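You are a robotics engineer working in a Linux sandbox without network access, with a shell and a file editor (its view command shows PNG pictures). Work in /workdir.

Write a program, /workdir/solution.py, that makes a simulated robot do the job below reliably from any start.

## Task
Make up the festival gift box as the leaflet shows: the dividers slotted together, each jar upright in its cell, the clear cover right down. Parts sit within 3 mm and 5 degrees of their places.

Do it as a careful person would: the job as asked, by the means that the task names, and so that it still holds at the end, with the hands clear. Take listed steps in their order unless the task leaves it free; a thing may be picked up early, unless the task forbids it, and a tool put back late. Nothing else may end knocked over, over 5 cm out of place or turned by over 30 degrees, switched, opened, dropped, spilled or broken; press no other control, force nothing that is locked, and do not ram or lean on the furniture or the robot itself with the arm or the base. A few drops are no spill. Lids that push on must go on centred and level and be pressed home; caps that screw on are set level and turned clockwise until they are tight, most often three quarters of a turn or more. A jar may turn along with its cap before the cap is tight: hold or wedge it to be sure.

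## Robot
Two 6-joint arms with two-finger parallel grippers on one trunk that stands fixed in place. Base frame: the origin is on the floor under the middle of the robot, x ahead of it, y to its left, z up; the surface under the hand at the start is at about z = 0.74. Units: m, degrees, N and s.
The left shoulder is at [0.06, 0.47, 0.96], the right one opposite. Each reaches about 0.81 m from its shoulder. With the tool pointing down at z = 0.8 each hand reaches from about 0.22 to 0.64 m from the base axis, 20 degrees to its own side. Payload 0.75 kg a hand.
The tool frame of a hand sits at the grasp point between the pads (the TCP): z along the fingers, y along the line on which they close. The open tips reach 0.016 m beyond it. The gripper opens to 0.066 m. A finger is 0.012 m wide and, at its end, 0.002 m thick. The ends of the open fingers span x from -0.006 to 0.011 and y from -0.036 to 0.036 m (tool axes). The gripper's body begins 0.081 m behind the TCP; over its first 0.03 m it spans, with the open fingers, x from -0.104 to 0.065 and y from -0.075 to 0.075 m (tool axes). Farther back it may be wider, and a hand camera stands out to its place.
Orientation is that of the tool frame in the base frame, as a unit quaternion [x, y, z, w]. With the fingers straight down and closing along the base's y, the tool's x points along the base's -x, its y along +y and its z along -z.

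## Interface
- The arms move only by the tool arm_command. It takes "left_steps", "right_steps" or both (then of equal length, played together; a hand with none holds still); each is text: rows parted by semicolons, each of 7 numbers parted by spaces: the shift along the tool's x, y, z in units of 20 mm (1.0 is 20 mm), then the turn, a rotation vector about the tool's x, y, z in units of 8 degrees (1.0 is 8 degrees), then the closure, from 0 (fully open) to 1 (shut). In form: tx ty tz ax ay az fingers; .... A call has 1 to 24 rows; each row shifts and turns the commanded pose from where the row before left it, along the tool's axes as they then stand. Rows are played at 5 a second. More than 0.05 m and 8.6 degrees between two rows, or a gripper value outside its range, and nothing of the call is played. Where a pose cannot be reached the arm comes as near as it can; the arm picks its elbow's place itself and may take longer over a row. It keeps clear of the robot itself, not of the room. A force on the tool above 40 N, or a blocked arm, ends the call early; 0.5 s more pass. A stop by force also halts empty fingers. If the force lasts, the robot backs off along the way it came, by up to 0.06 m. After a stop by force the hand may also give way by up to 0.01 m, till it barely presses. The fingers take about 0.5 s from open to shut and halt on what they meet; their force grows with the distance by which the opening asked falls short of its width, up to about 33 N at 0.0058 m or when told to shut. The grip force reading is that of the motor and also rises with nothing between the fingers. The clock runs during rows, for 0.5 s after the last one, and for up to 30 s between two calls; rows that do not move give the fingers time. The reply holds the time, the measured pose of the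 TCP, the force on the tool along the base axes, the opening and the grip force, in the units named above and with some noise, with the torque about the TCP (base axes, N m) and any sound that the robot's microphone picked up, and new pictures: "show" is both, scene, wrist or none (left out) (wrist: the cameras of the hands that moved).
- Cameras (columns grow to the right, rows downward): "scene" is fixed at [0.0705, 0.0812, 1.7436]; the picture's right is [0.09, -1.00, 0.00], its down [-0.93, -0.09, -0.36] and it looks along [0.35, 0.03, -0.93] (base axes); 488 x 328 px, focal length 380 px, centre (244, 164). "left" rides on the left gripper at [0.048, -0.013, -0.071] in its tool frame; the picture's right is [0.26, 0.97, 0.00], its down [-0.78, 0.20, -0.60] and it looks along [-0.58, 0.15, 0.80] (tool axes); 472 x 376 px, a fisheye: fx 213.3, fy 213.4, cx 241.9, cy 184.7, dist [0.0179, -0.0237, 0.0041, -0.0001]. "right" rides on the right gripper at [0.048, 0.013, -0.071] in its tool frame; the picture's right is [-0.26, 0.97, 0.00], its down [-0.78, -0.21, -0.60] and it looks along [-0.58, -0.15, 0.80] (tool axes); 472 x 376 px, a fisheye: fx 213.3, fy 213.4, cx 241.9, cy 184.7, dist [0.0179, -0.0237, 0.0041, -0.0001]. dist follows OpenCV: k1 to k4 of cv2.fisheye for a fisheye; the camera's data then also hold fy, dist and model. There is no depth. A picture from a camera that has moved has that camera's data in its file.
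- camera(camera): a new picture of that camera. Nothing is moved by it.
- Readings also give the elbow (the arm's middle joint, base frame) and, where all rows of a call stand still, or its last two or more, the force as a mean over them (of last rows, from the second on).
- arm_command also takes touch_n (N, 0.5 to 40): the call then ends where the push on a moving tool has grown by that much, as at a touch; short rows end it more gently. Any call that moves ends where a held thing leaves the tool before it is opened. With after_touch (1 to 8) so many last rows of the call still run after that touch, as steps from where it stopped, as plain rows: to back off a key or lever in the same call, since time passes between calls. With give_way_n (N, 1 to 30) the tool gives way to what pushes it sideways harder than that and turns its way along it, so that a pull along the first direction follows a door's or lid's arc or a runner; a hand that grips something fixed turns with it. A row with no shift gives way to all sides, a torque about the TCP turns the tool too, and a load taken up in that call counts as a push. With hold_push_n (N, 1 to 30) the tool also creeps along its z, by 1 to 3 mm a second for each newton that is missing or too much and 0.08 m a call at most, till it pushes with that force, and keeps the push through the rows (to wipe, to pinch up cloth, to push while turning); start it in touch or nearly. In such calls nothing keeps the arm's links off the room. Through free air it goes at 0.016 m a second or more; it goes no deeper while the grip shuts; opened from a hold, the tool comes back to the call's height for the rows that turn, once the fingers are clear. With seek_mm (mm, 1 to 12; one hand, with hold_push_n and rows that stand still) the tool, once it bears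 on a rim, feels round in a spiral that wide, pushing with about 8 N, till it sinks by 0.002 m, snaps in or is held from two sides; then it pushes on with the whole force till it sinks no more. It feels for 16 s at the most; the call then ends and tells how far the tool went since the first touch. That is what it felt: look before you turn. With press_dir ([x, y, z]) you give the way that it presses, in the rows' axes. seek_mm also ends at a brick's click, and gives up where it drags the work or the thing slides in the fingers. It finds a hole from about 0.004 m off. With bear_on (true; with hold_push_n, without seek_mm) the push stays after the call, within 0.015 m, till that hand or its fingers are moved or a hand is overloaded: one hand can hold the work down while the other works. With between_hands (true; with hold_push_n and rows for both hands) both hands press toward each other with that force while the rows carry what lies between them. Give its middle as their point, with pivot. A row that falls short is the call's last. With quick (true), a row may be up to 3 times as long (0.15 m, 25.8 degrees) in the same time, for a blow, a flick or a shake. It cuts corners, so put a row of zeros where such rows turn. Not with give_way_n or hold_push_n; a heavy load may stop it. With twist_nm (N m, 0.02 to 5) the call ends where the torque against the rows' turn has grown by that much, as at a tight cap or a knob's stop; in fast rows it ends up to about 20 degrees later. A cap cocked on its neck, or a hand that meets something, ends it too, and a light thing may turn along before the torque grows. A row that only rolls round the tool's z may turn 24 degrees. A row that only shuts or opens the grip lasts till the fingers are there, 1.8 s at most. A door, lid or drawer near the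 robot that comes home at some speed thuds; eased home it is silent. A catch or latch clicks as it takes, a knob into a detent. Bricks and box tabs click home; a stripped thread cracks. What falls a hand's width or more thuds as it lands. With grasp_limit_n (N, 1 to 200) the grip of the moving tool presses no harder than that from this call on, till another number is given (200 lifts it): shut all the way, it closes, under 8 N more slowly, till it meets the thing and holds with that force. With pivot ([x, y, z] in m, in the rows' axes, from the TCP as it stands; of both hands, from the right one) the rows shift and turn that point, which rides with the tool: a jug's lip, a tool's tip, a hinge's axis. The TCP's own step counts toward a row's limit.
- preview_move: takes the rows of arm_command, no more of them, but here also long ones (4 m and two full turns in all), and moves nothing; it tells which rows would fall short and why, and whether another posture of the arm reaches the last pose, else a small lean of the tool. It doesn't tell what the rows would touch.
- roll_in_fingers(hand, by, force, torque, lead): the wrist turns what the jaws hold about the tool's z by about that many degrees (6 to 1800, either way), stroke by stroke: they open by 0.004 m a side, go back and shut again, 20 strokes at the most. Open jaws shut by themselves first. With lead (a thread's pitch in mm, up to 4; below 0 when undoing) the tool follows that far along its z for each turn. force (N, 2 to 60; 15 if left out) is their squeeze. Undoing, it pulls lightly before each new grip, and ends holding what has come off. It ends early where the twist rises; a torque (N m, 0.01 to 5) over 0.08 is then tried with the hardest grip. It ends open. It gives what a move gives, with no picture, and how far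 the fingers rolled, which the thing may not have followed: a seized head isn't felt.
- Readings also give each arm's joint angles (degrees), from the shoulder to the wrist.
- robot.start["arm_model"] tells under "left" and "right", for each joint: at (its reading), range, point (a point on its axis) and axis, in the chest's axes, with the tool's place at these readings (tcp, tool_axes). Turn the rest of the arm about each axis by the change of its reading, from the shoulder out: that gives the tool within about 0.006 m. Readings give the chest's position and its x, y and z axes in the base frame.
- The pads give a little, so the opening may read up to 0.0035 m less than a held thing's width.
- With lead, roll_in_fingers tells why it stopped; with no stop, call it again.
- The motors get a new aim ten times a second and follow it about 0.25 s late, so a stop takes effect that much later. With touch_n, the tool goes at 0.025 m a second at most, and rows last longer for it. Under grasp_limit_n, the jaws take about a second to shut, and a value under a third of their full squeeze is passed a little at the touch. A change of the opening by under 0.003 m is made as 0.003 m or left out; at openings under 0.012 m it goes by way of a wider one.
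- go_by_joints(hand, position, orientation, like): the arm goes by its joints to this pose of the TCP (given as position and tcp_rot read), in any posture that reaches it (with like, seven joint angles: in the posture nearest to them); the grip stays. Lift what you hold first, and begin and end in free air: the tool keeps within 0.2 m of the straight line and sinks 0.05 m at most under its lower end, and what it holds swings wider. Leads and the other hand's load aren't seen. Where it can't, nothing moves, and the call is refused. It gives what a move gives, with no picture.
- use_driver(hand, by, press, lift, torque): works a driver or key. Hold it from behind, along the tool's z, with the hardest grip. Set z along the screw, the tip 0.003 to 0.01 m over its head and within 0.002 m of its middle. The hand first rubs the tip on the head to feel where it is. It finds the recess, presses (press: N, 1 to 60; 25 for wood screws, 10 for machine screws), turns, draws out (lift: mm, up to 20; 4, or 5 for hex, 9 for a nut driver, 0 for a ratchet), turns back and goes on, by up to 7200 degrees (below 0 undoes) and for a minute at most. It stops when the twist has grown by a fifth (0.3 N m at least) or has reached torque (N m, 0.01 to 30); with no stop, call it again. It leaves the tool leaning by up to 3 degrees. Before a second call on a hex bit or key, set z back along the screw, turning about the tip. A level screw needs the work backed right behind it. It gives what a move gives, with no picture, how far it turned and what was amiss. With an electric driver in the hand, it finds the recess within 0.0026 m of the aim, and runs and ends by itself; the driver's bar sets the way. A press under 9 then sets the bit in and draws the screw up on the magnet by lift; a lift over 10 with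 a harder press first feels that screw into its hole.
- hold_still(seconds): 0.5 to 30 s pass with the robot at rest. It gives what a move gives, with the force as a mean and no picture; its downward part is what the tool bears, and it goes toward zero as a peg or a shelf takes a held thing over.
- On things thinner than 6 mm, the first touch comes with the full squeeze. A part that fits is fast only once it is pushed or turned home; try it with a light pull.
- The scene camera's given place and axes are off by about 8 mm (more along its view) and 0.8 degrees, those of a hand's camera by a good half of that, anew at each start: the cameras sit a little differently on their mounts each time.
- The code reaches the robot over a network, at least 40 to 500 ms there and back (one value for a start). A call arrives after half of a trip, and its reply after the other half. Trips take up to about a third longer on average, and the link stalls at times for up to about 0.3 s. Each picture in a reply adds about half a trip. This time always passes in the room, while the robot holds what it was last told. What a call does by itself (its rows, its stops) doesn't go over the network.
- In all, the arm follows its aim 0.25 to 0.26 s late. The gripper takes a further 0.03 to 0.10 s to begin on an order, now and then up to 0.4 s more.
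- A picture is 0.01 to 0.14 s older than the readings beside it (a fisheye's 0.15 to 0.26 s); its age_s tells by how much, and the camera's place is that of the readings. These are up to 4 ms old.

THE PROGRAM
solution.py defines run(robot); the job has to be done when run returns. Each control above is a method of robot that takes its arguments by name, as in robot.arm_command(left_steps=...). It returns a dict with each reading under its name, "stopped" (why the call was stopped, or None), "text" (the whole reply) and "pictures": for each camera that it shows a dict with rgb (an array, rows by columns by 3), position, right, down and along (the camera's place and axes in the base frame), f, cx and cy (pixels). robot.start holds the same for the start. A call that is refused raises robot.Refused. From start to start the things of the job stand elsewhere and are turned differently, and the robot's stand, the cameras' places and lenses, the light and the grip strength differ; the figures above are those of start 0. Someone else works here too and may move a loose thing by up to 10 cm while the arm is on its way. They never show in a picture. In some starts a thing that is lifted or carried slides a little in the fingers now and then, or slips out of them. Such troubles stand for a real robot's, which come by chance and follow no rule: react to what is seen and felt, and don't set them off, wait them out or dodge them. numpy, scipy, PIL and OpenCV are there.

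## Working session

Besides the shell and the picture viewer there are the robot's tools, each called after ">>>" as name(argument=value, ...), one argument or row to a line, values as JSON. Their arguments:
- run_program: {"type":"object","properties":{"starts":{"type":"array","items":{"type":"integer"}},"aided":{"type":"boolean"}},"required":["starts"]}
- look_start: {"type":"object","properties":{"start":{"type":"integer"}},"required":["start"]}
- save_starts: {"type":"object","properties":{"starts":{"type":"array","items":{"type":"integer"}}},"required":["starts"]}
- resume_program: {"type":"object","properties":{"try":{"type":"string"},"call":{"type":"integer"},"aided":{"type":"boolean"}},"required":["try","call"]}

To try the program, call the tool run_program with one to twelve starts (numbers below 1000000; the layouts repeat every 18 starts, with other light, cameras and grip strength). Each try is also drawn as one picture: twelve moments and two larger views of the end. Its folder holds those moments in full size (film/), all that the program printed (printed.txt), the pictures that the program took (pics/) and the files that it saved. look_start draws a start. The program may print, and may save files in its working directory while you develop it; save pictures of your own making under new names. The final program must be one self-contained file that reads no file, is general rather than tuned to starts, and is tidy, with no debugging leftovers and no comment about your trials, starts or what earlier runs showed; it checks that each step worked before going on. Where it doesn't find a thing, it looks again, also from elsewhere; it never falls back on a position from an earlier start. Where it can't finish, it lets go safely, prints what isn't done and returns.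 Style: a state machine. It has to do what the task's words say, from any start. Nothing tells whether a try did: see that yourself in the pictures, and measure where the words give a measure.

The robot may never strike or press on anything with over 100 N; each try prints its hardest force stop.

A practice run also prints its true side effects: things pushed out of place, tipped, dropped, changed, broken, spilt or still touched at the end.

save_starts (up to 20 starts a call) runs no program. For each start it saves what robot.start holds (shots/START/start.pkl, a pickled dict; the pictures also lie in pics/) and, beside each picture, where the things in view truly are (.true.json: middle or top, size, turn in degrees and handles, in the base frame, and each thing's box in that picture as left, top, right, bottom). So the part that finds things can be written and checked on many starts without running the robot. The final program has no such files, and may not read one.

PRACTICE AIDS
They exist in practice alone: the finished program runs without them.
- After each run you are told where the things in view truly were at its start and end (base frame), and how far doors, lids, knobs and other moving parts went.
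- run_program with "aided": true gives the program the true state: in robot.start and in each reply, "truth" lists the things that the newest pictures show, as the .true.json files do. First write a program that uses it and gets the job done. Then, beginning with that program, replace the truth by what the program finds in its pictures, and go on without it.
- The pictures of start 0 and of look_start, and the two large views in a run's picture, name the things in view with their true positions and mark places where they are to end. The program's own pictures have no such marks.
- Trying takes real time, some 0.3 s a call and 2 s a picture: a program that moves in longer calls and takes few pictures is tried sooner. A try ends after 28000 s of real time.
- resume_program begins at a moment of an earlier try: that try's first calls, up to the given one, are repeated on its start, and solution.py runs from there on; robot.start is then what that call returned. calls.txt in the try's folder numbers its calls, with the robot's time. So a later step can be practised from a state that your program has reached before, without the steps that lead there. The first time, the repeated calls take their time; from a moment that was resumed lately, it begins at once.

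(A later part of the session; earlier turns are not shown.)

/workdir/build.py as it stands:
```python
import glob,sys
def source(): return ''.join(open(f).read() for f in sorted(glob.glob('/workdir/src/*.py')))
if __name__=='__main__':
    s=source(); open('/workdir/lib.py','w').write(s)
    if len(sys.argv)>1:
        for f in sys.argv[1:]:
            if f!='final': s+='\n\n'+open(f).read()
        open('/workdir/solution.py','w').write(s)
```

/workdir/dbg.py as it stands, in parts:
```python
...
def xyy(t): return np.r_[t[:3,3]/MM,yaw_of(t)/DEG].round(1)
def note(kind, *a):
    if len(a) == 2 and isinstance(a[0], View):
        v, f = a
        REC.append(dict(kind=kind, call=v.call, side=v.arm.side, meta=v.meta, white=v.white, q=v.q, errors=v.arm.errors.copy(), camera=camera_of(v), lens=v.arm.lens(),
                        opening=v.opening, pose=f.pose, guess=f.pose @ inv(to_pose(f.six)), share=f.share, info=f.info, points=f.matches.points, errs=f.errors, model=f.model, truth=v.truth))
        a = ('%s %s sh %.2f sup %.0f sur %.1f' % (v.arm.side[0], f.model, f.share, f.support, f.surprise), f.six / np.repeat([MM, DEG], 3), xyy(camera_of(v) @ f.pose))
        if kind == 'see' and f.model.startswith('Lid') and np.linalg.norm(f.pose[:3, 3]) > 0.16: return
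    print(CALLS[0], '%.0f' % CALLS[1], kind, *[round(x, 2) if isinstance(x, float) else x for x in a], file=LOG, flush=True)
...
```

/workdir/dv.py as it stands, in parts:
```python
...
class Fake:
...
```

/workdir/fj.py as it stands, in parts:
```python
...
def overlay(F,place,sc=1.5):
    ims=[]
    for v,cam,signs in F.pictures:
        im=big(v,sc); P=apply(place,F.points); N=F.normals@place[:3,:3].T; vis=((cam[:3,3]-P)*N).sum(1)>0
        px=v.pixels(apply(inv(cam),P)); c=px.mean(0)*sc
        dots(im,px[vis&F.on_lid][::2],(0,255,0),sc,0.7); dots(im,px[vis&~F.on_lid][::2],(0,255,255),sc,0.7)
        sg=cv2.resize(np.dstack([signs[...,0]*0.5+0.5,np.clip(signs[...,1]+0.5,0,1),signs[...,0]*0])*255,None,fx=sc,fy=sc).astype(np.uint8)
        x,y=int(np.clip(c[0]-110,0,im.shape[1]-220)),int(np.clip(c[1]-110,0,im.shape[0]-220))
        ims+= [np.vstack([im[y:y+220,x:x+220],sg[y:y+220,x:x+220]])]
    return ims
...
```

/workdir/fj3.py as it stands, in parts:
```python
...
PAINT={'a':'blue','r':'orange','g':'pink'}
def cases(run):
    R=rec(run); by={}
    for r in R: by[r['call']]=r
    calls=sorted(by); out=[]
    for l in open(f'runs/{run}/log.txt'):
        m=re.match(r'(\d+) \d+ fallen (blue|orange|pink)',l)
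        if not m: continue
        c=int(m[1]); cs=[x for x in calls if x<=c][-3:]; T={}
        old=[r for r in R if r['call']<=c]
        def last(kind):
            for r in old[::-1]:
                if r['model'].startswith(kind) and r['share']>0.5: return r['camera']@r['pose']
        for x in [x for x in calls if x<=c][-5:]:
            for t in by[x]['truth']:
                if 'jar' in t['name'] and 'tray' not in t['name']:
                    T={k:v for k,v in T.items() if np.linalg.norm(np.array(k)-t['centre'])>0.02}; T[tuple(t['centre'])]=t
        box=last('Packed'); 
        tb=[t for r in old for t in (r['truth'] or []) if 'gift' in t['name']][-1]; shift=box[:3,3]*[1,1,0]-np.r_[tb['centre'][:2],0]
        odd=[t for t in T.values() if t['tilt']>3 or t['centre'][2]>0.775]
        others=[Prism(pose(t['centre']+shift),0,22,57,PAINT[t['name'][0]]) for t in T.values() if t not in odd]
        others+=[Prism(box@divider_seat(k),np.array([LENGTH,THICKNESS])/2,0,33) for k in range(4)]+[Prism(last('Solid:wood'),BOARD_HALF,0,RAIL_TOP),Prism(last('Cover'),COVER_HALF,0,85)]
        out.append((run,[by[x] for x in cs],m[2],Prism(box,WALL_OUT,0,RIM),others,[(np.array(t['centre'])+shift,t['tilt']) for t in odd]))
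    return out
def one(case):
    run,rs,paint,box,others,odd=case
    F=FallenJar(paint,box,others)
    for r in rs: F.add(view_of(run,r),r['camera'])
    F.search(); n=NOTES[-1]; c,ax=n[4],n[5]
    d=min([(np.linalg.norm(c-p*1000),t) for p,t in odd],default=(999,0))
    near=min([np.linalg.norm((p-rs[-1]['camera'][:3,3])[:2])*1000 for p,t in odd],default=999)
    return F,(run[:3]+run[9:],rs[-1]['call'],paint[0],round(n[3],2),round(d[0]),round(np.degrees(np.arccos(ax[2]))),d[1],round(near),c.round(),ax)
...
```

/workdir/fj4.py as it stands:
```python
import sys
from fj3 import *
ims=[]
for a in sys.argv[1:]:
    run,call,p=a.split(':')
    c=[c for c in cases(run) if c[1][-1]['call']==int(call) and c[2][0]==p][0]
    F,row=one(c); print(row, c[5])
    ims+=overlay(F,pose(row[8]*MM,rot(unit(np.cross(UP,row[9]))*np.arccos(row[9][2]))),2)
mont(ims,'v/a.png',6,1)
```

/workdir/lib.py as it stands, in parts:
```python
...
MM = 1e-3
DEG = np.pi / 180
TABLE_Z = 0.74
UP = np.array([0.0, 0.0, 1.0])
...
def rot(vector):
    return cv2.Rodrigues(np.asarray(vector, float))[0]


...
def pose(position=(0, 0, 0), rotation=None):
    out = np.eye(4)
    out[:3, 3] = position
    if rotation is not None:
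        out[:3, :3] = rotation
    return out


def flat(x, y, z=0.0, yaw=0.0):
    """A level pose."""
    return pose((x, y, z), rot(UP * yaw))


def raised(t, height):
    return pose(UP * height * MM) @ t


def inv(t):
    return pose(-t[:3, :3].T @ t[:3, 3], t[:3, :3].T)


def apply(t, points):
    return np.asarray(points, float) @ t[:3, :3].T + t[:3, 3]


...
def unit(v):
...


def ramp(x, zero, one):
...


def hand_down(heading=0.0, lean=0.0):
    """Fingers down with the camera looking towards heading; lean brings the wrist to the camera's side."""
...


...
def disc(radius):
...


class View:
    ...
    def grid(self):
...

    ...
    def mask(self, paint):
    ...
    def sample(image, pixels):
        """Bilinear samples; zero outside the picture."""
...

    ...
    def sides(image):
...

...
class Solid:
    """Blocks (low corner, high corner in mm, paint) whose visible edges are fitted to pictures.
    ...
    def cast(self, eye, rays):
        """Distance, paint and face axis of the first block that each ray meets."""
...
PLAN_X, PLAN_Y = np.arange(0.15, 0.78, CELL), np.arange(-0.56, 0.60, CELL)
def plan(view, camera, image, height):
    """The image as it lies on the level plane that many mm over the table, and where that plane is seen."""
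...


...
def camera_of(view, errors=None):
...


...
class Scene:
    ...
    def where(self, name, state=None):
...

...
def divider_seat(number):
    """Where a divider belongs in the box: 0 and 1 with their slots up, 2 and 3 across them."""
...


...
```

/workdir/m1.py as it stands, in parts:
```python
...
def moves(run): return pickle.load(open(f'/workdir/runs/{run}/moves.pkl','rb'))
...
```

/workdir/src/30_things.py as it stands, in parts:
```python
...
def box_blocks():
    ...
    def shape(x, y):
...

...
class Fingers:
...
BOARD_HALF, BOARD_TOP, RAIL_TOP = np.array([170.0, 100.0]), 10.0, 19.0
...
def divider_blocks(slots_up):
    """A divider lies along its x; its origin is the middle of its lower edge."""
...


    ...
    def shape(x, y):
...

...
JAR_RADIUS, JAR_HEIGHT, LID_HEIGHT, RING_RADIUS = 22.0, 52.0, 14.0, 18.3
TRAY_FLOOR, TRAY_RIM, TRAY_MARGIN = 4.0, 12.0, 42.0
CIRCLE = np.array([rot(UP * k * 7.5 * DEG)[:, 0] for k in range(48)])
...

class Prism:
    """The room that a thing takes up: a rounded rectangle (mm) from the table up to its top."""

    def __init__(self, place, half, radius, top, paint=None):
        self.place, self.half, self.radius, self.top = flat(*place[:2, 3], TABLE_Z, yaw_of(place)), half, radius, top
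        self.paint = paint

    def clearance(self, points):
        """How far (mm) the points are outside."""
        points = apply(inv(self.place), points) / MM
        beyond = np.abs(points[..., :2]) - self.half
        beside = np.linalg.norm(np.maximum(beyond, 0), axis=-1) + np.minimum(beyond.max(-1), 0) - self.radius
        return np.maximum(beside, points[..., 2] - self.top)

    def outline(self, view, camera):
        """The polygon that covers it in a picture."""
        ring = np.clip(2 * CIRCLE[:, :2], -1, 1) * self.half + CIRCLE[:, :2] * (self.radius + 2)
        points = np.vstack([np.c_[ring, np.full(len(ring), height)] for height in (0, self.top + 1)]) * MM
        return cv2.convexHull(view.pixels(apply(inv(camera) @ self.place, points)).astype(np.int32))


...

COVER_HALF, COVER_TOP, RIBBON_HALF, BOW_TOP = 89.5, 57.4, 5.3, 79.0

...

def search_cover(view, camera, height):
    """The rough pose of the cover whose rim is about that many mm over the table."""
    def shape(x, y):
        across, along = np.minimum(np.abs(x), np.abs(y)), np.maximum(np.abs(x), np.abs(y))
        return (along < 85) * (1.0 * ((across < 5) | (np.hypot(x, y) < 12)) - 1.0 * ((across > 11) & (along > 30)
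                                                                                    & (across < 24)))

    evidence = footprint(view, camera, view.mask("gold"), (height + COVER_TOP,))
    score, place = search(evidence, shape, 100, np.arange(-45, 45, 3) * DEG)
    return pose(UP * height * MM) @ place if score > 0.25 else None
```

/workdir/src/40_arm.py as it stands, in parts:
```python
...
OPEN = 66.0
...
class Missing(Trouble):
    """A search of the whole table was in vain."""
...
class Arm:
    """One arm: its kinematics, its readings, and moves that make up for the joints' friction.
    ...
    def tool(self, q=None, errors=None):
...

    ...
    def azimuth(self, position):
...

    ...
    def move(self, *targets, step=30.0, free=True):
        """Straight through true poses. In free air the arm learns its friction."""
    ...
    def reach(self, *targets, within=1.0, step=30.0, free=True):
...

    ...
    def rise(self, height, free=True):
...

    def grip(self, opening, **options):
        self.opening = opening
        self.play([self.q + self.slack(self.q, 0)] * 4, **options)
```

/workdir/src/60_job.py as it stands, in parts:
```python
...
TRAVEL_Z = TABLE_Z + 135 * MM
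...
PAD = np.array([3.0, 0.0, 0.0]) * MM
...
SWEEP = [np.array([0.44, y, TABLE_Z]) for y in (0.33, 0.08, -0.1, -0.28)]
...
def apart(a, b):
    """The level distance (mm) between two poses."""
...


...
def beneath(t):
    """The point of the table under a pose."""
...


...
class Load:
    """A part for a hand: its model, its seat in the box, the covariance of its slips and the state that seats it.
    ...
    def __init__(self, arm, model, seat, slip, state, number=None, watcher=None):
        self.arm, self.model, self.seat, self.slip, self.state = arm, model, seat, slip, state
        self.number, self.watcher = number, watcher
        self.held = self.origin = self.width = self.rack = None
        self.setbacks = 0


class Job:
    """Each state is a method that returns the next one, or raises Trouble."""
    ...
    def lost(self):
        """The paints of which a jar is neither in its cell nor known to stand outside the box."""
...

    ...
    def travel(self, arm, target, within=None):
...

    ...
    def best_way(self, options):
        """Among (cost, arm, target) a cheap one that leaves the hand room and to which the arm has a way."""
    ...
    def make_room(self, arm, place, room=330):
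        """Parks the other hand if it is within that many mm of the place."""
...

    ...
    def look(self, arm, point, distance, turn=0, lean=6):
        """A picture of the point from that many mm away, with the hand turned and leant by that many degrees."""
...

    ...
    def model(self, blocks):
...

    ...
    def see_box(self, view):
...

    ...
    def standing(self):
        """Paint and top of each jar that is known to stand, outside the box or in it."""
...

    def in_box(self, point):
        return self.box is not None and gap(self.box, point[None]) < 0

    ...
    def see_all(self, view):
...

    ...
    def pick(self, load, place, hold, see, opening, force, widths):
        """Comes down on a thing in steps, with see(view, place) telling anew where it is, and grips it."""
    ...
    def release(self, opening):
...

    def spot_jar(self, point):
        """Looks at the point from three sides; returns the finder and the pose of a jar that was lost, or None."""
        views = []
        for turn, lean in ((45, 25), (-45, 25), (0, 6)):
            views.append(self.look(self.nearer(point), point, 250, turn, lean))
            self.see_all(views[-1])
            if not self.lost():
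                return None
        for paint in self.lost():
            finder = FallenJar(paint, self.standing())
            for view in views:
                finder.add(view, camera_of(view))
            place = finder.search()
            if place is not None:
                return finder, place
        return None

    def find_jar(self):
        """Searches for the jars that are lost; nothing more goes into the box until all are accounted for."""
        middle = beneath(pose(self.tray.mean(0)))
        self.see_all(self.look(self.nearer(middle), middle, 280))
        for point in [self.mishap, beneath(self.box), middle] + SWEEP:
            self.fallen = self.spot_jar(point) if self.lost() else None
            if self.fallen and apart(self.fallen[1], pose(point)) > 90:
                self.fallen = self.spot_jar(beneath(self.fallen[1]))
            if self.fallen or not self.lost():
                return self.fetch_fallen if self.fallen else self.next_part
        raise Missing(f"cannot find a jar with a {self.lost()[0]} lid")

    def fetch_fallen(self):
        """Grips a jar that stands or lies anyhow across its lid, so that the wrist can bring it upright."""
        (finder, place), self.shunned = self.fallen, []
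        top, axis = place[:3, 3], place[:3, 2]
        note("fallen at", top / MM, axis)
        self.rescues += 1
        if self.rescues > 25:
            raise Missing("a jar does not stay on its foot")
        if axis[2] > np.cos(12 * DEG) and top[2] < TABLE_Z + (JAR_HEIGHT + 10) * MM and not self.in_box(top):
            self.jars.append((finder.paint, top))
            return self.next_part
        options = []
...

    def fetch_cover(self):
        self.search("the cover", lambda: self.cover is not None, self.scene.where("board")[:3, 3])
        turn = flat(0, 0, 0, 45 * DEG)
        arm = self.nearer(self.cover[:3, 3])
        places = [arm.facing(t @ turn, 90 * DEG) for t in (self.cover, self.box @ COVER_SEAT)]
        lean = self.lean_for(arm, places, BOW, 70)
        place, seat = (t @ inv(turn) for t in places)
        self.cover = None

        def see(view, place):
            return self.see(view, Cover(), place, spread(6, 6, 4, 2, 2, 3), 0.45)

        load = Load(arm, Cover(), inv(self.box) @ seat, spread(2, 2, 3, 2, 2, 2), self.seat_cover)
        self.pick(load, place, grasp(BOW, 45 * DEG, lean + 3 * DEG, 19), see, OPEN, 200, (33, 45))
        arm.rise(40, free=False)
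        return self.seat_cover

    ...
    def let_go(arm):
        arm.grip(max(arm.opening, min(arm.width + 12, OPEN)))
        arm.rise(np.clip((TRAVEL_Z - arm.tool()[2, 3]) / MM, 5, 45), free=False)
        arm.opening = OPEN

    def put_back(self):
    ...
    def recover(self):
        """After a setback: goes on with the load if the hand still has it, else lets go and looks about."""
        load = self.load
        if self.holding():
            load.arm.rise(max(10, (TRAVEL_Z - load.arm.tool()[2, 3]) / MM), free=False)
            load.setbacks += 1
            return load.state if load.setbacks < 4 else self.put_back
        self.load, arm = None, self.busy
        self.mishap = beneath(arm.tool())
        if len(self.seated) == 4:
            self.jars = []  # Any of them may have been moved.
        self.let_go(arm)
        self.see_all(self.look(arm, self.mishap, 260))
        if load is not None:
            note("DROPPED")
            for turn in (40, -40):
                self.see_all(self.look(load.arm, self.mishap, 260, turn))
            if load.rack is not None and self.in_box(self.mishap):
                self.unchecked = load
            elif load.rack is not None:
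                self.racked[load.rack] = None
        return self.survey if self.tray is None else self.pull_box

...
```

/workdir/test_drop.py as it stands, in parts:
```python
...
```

View /workdir/v/a.png

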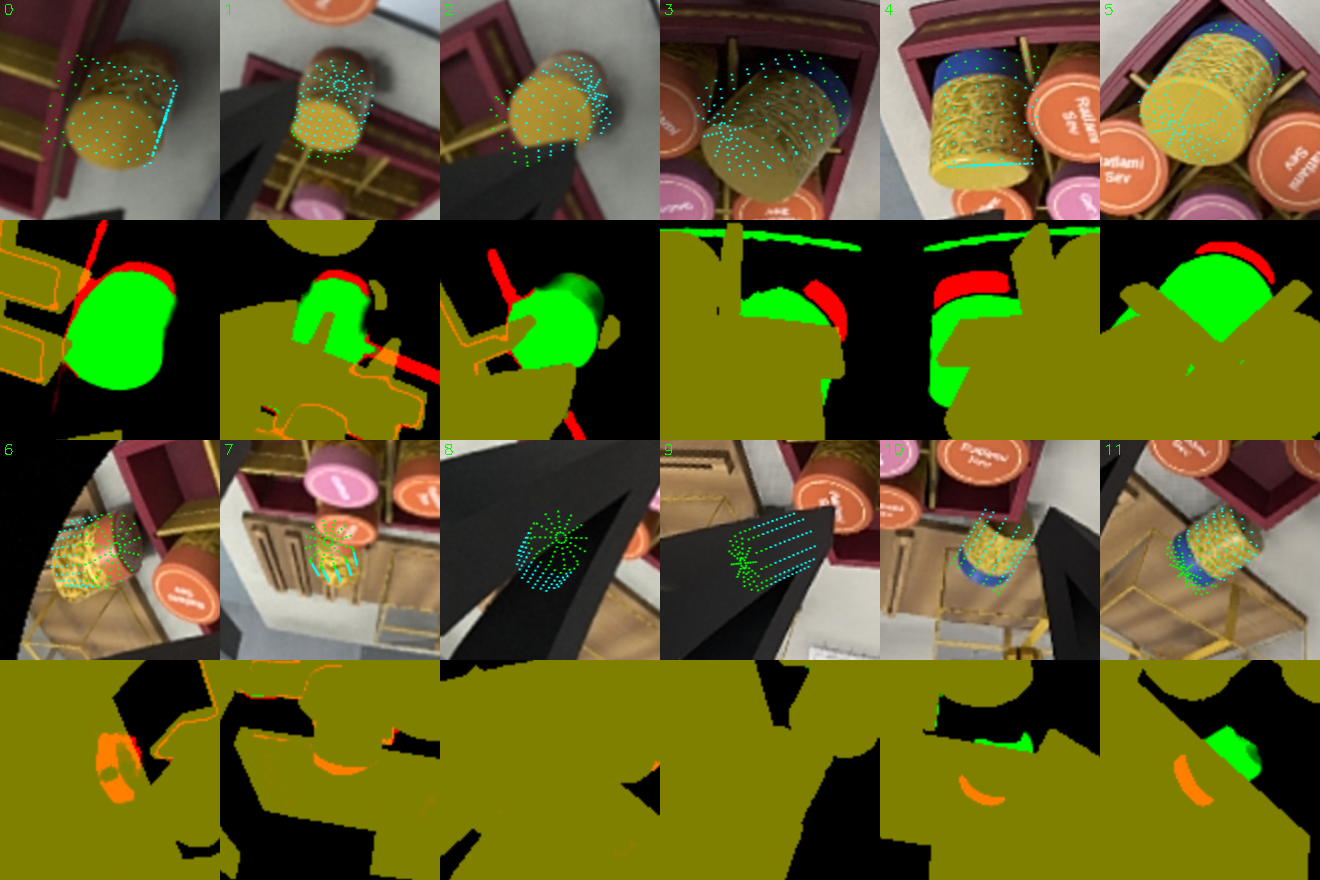

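```bash
cd /workdir && python3 - <<'EOF'
s=open('src/30_things.py').read()
a=s.index('class Prism:'); b=s.index('COVER_HALF, COVER_TOP, RIBBON_HALF')
new='''def jar_blocks(paint):
    """A standing jar, roughly round; the origin is the middle of its top."""
    return [((-a, -b, low), (a, b, high), colour) for a, b in ((22, 8), (8, 22), (17, 17))
            for low, high, colour in ((-JAR_HEIGHT, -LID_HEIGHT, "card"), (-LID_HEIGHT, 0, paint))]


class FallenJar:
    """Finds a jar that stands or lies anyhow, by laying its coloured surface over pictures from several sides.

    Its pose has the origin in its middle and z towards the lid. `things` are the known solids with their poses."""

    def __init__(self, paint, things):
        self.paint, self.things, self.pictures = paint, things, []
        outward, end = CIRCLE[::2], JAR_HEIGHT / 2
        parts = [(outward * JAR_RADIUS + UP * height, outward, 4) for height in np.arange(2 - end, end, 4)]
        parts += [(outward * radius + UP * side * end, 0 * outward + UP * side, 4 * radius / JAR_RADIUS)
                  for radius in (4, 8, 12, 16, 20) for side in (1, -1)]
        self.points = np.vstack([points for points, _, _ in parts]) * MM
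        self.normals = np.vstack([normals * area for _, normals, area in parts])
        self.on_lid = self.points[:, 2] > (end - LID_HEIGHT) * MM

    def add(self, view, camera):
        """Takes in a picture. A colour that a known thing accounts for tells nothing of the jar."""
        rays = view.rays(view.grid()[::2, ::2])
        depth, paints = np.full(rays.shape[:2], 9.0), np.full(rays.shape[:2], "", "U6")
        for solid, place in self.things:
            t = inv(place) @ camera
            distance, block, _ = solid.cast(t[:3, 3], rays.reshape(-1, 3) @ t[:3, :3].T)
            nearer = distance.reshape(depth.shape) < depth
            depth[nearer], paints[nearer] = distance[nearer.ravel()], solid.paints[block[nearer.ravel()]]

        def grown(image):
            return cv2.dilate(image.astype(np.float32).repeat(2, 0).repeat(2, 1), disc(2))

        lid, body = (cv2.morphologyEx(view.mask(paint), cv2.MORPH_CLOSE, disc(2)) for paint in (self.paint, "card"))
        lid = cv2.morphologyEx(np.maximum(lid, binary_fill_holes(lid > 0.5)), cv2.MORPH_OPEN, disc(1))
        body = body * (1 - lid)
        signs = np.dstack([lid * (1 - grown(paints == self.paint)), 0.5 * body * (1 - grown(paints == "card")),
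                           (1 - lid) * view.open, (1 - body) * view.open])
        self.pictures.append((view, camera, signs, -grown(-depth)))

    def rate(self, middles, axes):
        """For each guess how much of the jar's colours it covers, and how well it suits the pictures (1 at best)."""
        across = unit(np.cross(axes, [0.6, 0.8, 0]))
        frames = np.stack([across, np.cross(axes, across), axes], 1)
        points, normals = middles[:, None] + self.points @ frames, self.normals @ frames
        gain, loss, size = 0, 0, 1e-6
        for view, camera, signs, depth in self.pictures:
            rays, pixels = camera[:3, 3] - points, view.pixels(apply(inv(camera), points))
            distance, found = np.linalg.norm(rays, axis=-1), view.sample(signs, pixels)
            areas = np.maximum((rays * normals).sum(-1), 0) / distance ** 3
            exposed = distance < view.sample(depth, pixels)
            gain += (areas * np.where(self.on_lid, found[..., 0], found[..., 1])).sum(1)
            loss += (areas * exposed * np.where(self.on_lid, found[..., 2], found[..., 3])).sum(1)
            size += areas.sum(1)
        sunk = ramp(TABLE_Z - points[..., 2].min(1), 2 * MM, 30 * MM)
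        return gain - loss - sunk * size, (gain - loss) / np.maximum(gain + loss, 0.2 * size)

    def refine(self, middle, axis, doubt, swing):
        """Score, rating and pose of the best guess within about `doubt` mm and `swing` radians."""
        random, mean = np.random.RandomState(0), np.r_[middle, axis]
        covariance = np.diag(np.repeat([doubt * MM, swing], 3) ** 2)
        for _ in range(10):
            guesses = random.multivariate_normal(mean, covariance, 100)
            guesses[:, 3:] = unit(guesses[:, 3:])
            scores, ratings = self.rate(guesses[:, :3], guesses[:, 3:])
            best = np.argsort(-scores)[:14]
            mean, covariance = guesses[best].mean(0), 0.3 * covariance + np.cov(guesses[best].T)
        axis = unit(mean[3:])
        tilt = rot(unit(np.cross(UP, axis)) * np.arccos(axis[2]))
        return scores[best].mean(), ratings[best].mean(), pose(mean[:3], tilt)

    def search(self):
        """The jar's pose, or None."""
        heights, finds = np.arange(20, 100, 10), []
        votes = [sum(plan(view, camera, signs[..., :2].sum(-1), height)[0] for view, camera, signs, _ in self.pictures)
                 for height in heights]
        votes = np.array([cv2.GaussianBlur(layer, (0, 0), 5) for layer in votes])
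        for _ in range(3):
            k, i, j = np.unravel_index(votes.argmax(), votes.shape)
            middle = np.array([PLAN_X[i], PLAN_Y[j], TABLE_Z + heights[k] * MM])
            finds += [self.refine(middle, axis, 10, 0.5) for axis in (*np.eye(3), *-np.eye(3))]
            votes[:, max(i - 14, 0):i + 14, max(j - 14, 0):j + 14] = 0
        place = max(finds, key=lambda find: find[0])[2]
        _, rating, place = self.refine(place[:3, 3], place[:3, 2], 3, 0.15)
        note("fallen", self.paint, np.array([f[1] for f in finds]).max(), rating, place[:3, 3] / MM, place[:3, 2])
        return place if rating > 0.5 else None


'''
open('src/30_things.py','w').write(s[:a]+new+s[b:])
s=open('fj3.py').read()
a=s.index("        others=[Prism"); b=s.index("def one(case)")
s=s[:a]+'''        others=[(Solid(jar_blocks(PAINT[t['name'][0]])),pose(t['centre']+shift+UP*0.026)) for t in T.values() if t not in odd]
        others+=[(Solid(divider_blocks(True)),box@divider_seat(k)) for k in range(4)]+[(Solid([((*-BOARD_HALF,0),(*BOARD_HALF,RAIL_TOP),'card')]),last('Solid:wood')),
          (Solid([((-COVER_HALF,-COVER_HALF,0),(COVER_HALF,COVER_HALF,COVER_TOP),'card'),((-25,-25,COVER_TOP),(25,25,BOW_TOP),'card')]),last('Cover')),(Solid(box_blocks()),box)]
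        out.append((run,[by[x] for x in cs],m[2],None,others,[(np.array(t['centre'])+shift,t['tilt']) for t in odd]))
    return out
'''+s[b:]
s=s.replace("FallenJar(paint,box,others)","FallenJar(paint,others)")
open('fj3.py','w').write(s)
s=open('fj.py').read()
s=s.replace("for v,cam,signs in F.pictures","for v,cam,signs,_ in F.pictures").replace("np.dstack([signs[...,0]*0.5+0.5,np.clip(signs[...,1]+0.5,0,1),signs[...,0]*0])","np.dstack([signs[...,0],signs[...,1]*2,np.minimum(signs[...,2],signs[...,3])*0.4])")
open('fj.py','w').write(s)
EOF
python3 build.py; time OMP_NUM_THREADS=1 python3 fj4.py 027_start12:263:o 027_start204:618:b 027_start8:448:o 027_start5:485:b
```

```text
('02712', 263, 'o', np.float64(0.75), 1, 170, 173, 121, array([384., 177., 769.]), array([ 0.07, -0.16, -0.98])) [(array([0.38, 0.18, 0.77]), 173)]
('027204', 618, 'b', np.float64(0.77), 2, 149, 149, 25, array([315.,  89., 789.]), array([-0.23,  0.45, -0.86])) [(array([0.31, 0.09, 0.79]), 149)]
('0278', 448, 'o', np.float64(0.39), 11, 133, 117, 285, array([ 364., -108.,  781.]), array([ 0.13,  0.73, -0.68])) [(array([ 0.37, -0.11,  0.77]), 117)]
('0275', 485, 'b', np.float64(0.99), 192, 171, 76, 232, array([407.,  85., 769.]), array([ 0.16, -0.02, -0.99])) [(array([ 0.5 , -0.08,  0.77]), 76)]
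real	0m25.436s
user	0m24.583s
sys	0m0.326s
```

View /workdir/v/a.png

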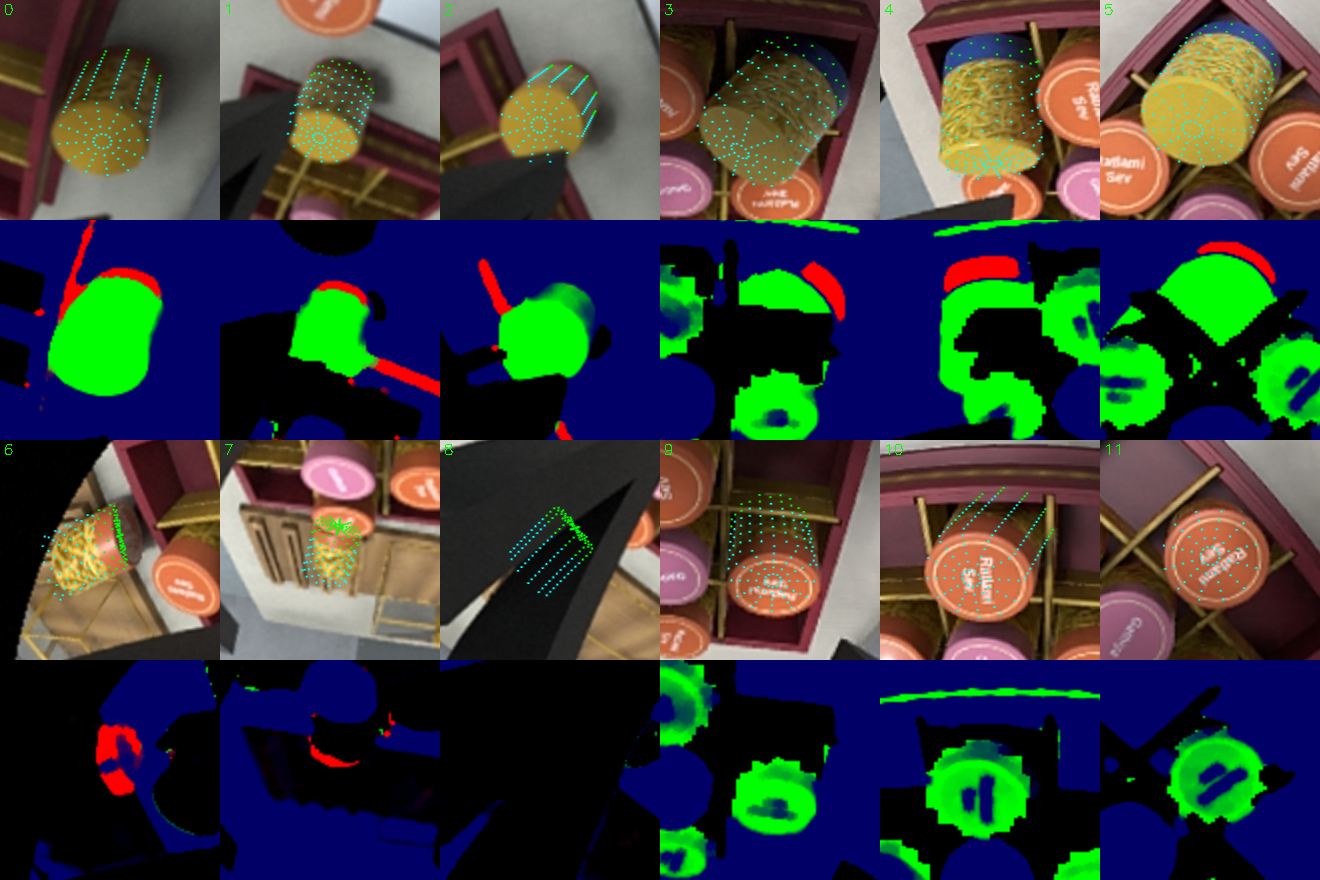

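```bash
cd /workdir && python3 - <<'EOF'
s=open('src/30_things.py').read()
s=s.replace('''        body = body * (1 - lid)
        signs = np.dstack([lid * (1 - grown(paints == self.paint)), 0.5 * body * (1 - grown(paints == "card")),
                           (1 - lid) * view.open, (1 - body) * view.open])
''','''        body = body * (1 - lid)
        signs = np.dstack([lid * (1 - grown(paints == self.paint)),
                           0.5 * body * (1 - grown(np.isin(paints, ("card", "orange")))),
                           (1 - lid) * view.open, (1 - body) * view.open])
''')
open('src/30_things.py','w').write(s)
EOF
python3 build.py; time OMP_NUM_THREADS=1 timeout 570 python3 fj3.py 9
```

```text
121 338.5245156288147
good 98 [0.12 0.18 0.25 0.43 0.44 0.45 0.45 0.47 0.48 0.53 0.55 0.56 0.59 0.59 0.59 0.6  0.61 0.61 0.65 0.67 0.68 0.7  0.7  0.72 0.72 0.72 0.72 0.72 0.73 0.73 0.74 0.74 0.75
 0.75 0.75 0.75 0.75 0.76 0.76 0.77 0.77 0.77 0.77 0.78 0.78 0.78 0.79 0.79 0.79 0.79 0.8  0.81 0.81 0.81 0.81 0.81 0.82 0.82 0.82 0.83 0.83 0.83 0.83 0.83 0.83 0.84
 0.84 0.85 0.85 0.85 0.85 0.86 0.86 0.86 0.86 0.86 0.87 0.88 0.88 0.89 0.89 0.9  0.9  0.91 0.91 0.92 0.92 0.92 0.93 0.94 0.94 0.95 0.95 0.96 0.96 0.97 0.97 0.97]
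wrong ratings [ 0.7   0.67  0.57  0.5   0.46  0.41  0.32  0.31  0.24  0.21  0.19  0.19  0.17  0.16  0.11  0.01 -0.   -0.34 -0.54 -0.56 -0.98 -1.   -1.  ]
0232 406 b 0.46 42 95 90 219 [250. 369. 785.]
02710 316 o 0.57 72 159 151 371 [321.  93. 770.]
02712 306 o 0.5 182 155 173 503 [419.  -0. 770.]
02714 646 b 0.7 999 1 0 999 [343. 357. 771.]
02714 653 b 0.67 999 6 0 999 [282. -19. 769.]
real	5m43.601s
user	10m35.077s
sys	0m4.237s
```

```bash
cd /workdir && python3 - <<'EOF'
s=open('src/30_things.py').read()
s=s.replace('''        """The jar's pose, or None."""
''','''        """The rating and the pose of the best find."""
''')
s=s.replace('''        return place if rating > 0.5 else None
''','''        return rating, place
''')
s=s.replace('''def search_cover(''','''def cover_blocks():
    return [((-COVER_HALF, -COVER_HALF, 0), (COVER_HALF, COVER_HALF, COVER_TOP), "card"),
            ((-25, -25, COVER_TOP), (25, 25, BOW_TOP), "card")]


def search_cover(''')
open('src/30_things.py','w').write(s)

s=open('src/40_arm.py').read()
s=s.replace('''    def grip(self, opening, **options):''','''    def unwind(self):
        """Rolls the hand back if it is near the end of its range."""
        if abs(self.q[5]) > 100 * DEG:
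            self.move(*(self.tool(self.q * [1, 1, 1, 1, 1, share]) for share in (0.6, 0.2)))

    def grip(self, opening, **options):''')
open('src/40_arm.py','w').write(s)

s=open('src/60_job.py').read()
a=s.index("    def spot_jar(self, point):"); b=s.index("    def fetch_cover(self):")
s=s[:a]+'''    def spot_jar(self, point):
        """Looks at the point from three sides, then at what shows of a lost jar; returns its finder and pose."""
        views = []
        for least in (0.35, 0.5):
            for turn, lean in ((45, 25), (-45, 25), (0, 6)):
                views.append(self.look(self.nearer(point), point, 250, turn, lean))
                self.see_all(views[-1])
                if not self.lost():
                    return None
            finders = [FallenJar(paint, self.known()) for paint in self.lost()]
            for finder, view in itertools.product(finders, views):
                finder.add(view, camera_of(view))
            rating, place, finder = max(((*finder.search(), finder) for finder in finders), key=lambda find: find[0])
            if rating < least:
                return None
            if rating > 0.6 and apart(place, pose(point)) < 90:
                break
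            point = beneath(place)
        return finder, place

    def find_jar(self):
        """Searches for the jars that are lost; nothing more goes into the box until all are accounted for."""
        middle = beneath(pose(self.tray.mean(0)))
        for turn in (0, 40):
            self.see_all(self.look(self.nearer(middle), middle, 280, turn))
            if not self.lost():
                return self.next_part
        for point in [self.mishap, beneath(self.box), middle] + SWEEP:
            self.fallen = self.spot_jar(point)
            if self.fallen or not self.lost():
                return self.fetch_fallen if self.fallen else self.next_part
        raise Missing(f"cannot find one of the {self.lost()[0]} jars")

    def fetch_fallen(self):
        """Grips a jar that stands or lies anyhow across its upper end, so that the wrist can turn its lid upwards."""
        (finder, place), self.shunned = self.fallen, []
        top, axis = apply(place, UP * JAR_HEIGHT / 2 * MM), place[:3, 2]
        note("fallen at", place[:3, 3] / MM, axis)
        self.rescues += 1
        if self.rescues > 25:
            raise Missing("a jar does not stay on its foot")
        if axis[2] > np.cos(12 * DEG) and top[2] < TABLE_Z + (JAR_HEIGHT + 10) * MM and not self.in_box(top):
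            self.jars.append((finder.paint, top))
            return self.next_part
        end, options = UP * (16 if axis[2] > -0.25 else -13) * MM, []
        for arm, turn, slant in itertools.product(self.arms, np.arange(0, 360, 10) * DEG, np.arange(-10, 176, 5) * DEG):
            target = place @ pose(end, hand_down(turn, slant)) @ pose(-PAD - UP * 8 * MM)
            lean = np.arccos(-target[2, 2])
            if lean < 36 * DEG:
                options.append((max(0, slant - 40 * DEG) + 0.4 * lean + 0.5 * abs(target[2, 1]), arm, target))
        arm, target = self.best_way(options)

        def see(view, place):
            self.see_box(view)
            finder.add(view, camera_of(view))
            _, rating, found = finder.refine(place[:3, 3], axis, 5, 0)
            note("refined", rating, found[:3, 3] / MM)
            return pose(found[:3, 3], place[:3, :3]) if rating > 0.2 else None

        self.pick(Load(arm, None, None, None, self.stand_jar), place, inv(place) @ target, see, 56, 30, (40, 50))
        arm.rise(40, free=False)
        return self.stand_jar

    def stand_jar(self):
        """Sets the jar that had fallen down in a free place near the tray's middle, as upright as the wrist allows."""
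        load, options = self.load, []
        arm, slant = load.arm, np.arctan2(-load.held[0, 2], -load.held[2, 2])
        rims = np.vstack([CIRCLE * JAR_RADIUS + UP * side * JAR_HEIGHT / 2 for side in (1, -1)]) * MM
        for x in np.arange(self.tray[:, 0].min() + 30 * MM, self.tray[:, 0].max(), 15 * MM):
            for y in np.arange(-0.48, 0.5, 15 * MM):
                spot = flat(x, y, TABLE_Z + (TRAY_FLOOR + 1) * MM)
                if (self.clearance(apply(spot, (CIRCLE * JAR_RADIUS + UP * 10) * MM)) < 10
                        or any(apart(spot, tried) < 45 for tried in load.tried)):
                    continue
                for turn, most in itertools.product((-70, -45, 0, 45, 70), (35, 48)):
                    target = pose(rotation=hand_down(arm.azimuth((x, y)) + turn * DEG, min(slant, most * DEG)))
                    jar = apply(target @ load.held, rims)
                    target[:3, 3] = spot[:3, 3] - np.r_[jar[:, :2].mean(0), jar[:, 2].min()]
                    options.append((max(0, slant - most * DEG) + apart(spot, pose(self.tray.mean(0))) * MM, arm, target))
        _, target = self.best_way(options)
        note("stand", xyy(target), slant / DEG, np.arccos(-target[2, 2]) / DEG)
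        load.tried.append(target @ load.held)
        self.make_room(arm, target)
        self.travel(arm, raised(target, 20), 2)
        arm.reach(target, within=1.5, step=8, free=False)
        self.release(58)
        self.mishap = beneath(target)
        return self.find_jar

'''+s[b:]
s=s.replace('''        self.setbacks = 0

''','''        self.setbacks = 0
        self.tried = []  # where it was to be set down

''')
s=s.replace('''    def in_box(self, point):''','''    def known(self):
        """The solids that are known to be on the table, with their poses."""
        things = [(box_blocks(), self.box), ([((*-BOARD_HALF, 0), (*BOARD_HALF, RAIL_TOP), "card")],
                                             self.scene.where("board"))]
        things += [(divider_blocks(k < 2), self.box @ divider_seat(k)) for k in self.seated]
        things += [(jar_blocks(paint), pose(top)) for paint, top in self.standing()]
        things += [] if self.cover is None else [(cover_blocks(), self.cover)]
        return [(self.model(blocks), place) for blocks, place in things]

    def in_box(self, point):''')
s=s.replace('''        arm.rise(np.clip((TRAVEL_Z - arm.tool()[2, 3]) / MM, 5, 45), free=False)
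        arm.opening = OPEN
''','''        arm.rise(max(5, (TRAVEL_Z - arm.tool()[2, 3]) / MM), free=False)
        arm.opening = OPEN
        arm.unwind()
''')
s=s.replace('''            load.setbacks += 1
            return load.state''','''            load.setbacks += 1
            load.arm.unwind()
            return load.state''')
open('src/60_job.py','w').write(s)
EOF
python3 build.py dbg.py test_drop.py; python3 -c "
from dv import *
a=Arm(Fake(load(0)),'left'); print(np.degrees(a.limits)); a=Arm(Fake(load(0)),'right'); print(np.degrees(a.limits))
import pickle
for run in ['022_start200','022_start201','022_start205']:
    M=pickle.load(open(f'runs/{run}/moves.pkl','rb'))
    for s in ('left','right'):
        q=np.degrees([m['q1'] for m in M if m['side']==s]); print(s,q[:,5].min().round(),q[:,5].max().round())
"; sh d4.sh 027 | grep -c TROUBLE;  sh d4.sh 027 | grep TROUBLE | cut -c1-260
```

```text
[[-175.  175.]
 [-104.   70.]
 [   2.  178.]
 [-175.  175.]
 [-105.  126.]
 [-175.  175.]]
[[-175.  175.]
 [-104.   70.]
 [   2.  178.]
 [-175.  175.]
 [-105.  126.]
 [-175.  175.]]
left -47.0 73.0
right -63.0 73.0
left -43.0 45.0
right -81.0 66.0
left -53.0 47.0
right -71.0 65.0
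18
  [28 right]: d0(2.6,-1.0,24.7) TROUBLE(slid out) d0(0.9,-0.2,25.0) d1(-0.8,-0.4,23.4) 
  [168 right]: d0(0.8,0.5,22.4) d1(0.9,1.6,28.5) d1(0.8,1.7,25.2) TROUBLE( ) TROUBLE(was stopped:) TROUBLE( ) TROUBLE( ) TROUBLE( ) 
  [71 right]: d0(2.8,-0.0,25.5) TROUBLE(slid out) d0(2.0,0.4,24.4) d1(-1.1,-0.8,22.6) 
  [157 right]: d0(0.1,-0.5,24.0) d1(0.2,-2.2,32.7) d1(-0.4,-0.7,20.0) TROUBLE( ) TROUBLE(jar with) TROUBLE(jar with) TROUBLE(jar with) 
  [157 right]: d0(3.8,-0.1,27.8) TROUBLE(slid out) d0(1.6,-0.6,29.4) d0(1.7,-2.2,30.8) d0(0.1,1.6,23.7) d1(-0.5,1.5,20.5) TROUBLE( ) TROUBLE(not where) TROUBLE( ) TROUBLE(not where) TROUBLE(joints cannot) TROUBLE( ) TROUBLE(joints cannot) TROUBLE(falls short) 
  [111 right]: d0(0.3,0.6,27.6) d0(2.8,-1.6,28.8) TROUBLE(slid out) d0(0.4,1.0,22.1) d1(0.1,-0.5,22.9) 
  [161 right]: d0(0.2,0.5,24.2) d1(1.1,0.4,27.4) d1(0.3,1.9,22.0) TROUBLE( ) TROUBLE(jar with) TROUBLE(jar with) TROUBLE(jar with) 
  [168 right]: d0(-0.0,-0.1,22.4) d1(-0.1,0.7,22.0) TROUBLE( ) TROUBLE( ) TROUBLE( ) TROUBLE(was stopped:) TROUBLE( ) TROUBLE(jar with) TROUBLE(jar with) TROUBLE(jar with) 
  [76 right]: d0(3.2,0.0,25.1) TROUBLE(slid out) d0(2.0,0.8,25.2) d1(-0.2,1.5,28.7) d1(-0.3,-0.1,27.8) d1(0.3,1.6,28.0) d1(0.8,0.3,28.6) d1(-0.3,1.5,28.0) d1(-0.6,0.5,28.2) TROUBLE(not enter) d0(0.8,-0.1,23.8) d1(0.9,1.4,28.1) d1(0.7,-1.2,27.3) d1(0.9,0.2,28.1
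  [219 right]: d0(1.0,0.3,25.3) d1(0.8,0.4,24.4) TROUBLE( ) TROUBLE( ) TROUBLE(not where) TROUBLE( ) TROUBLE( ) TROUBLE(jar with) TROUBLE(jar with) TROUBLE(jar with) 
  [158 right]: d0(-0.3,0.2,23.7) d1(0.2,-0.3,28.2) d1(-0.2,0.7,25.6) TROUBLE( ) TROUBLE( ) TROUBLE( ) TROUBLE( ) TROUBLE(jar with) TROUBLE(jar with) TROUBLE(jar with) 
  [106 right]: d0(1.5,-0.2,24.5) d1(2.5,-1.8,31.4) TROUBLE(slid out) d0(1.1,-0.7,25.2) d1(1.0,-1.9,30.8) d1(0.2,0.1,21.5) 
  [164 right]: d0(1.8,0.4,23.5) d1(0.9,0.8,23.8) TROUBLE( ) TROUBLE( ) TROUBLE( ) TROUBLE( ) 
  [159 right]: d0(1.8,0.6,28.4) d0(0.3,1.1,22.6) d1(-0.3,1.2,21.2) TROUBLE( ) TROUBLE( ) TROUBLE(not where) TROUBLE( ) TROUBLE(not where) TROUBLE(jar with) TROUBLE(jar with) TROUBLE(jar with) 
  [146 right]: d0(2.2,-0.5,28.3) d0(-1.8,0.5,22.9) d1(-0.4,0.2,24.0) TROUBLE(was stopped:) TROUBLE( ) TROUBLE(falls short) TROUBLE(falls short) TROUBLE(falls short) TROUBLE(falls short) TROUBLE(jar with) TROUBLE(jar with) 
  [156 right]: d0(1.2,-0.1,24.2) d1(1.2,0.8,21.9) TROUBLE( ) TROUBLE( ) TROUBLE(jar with) TROUBLE(jar with) TROUBLE(jar with) 
runs/027_start9TROUBLE(not where) 
  [181 right]: d0(0.5,0.3,23.3) d1(-1.2,-0.7,23.5) TROUBLE( ) TROUBLE( ) TROUBLE( ) TROUBLE( ) TROUBLE(falls short) TROUBLE(falls short) 
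```

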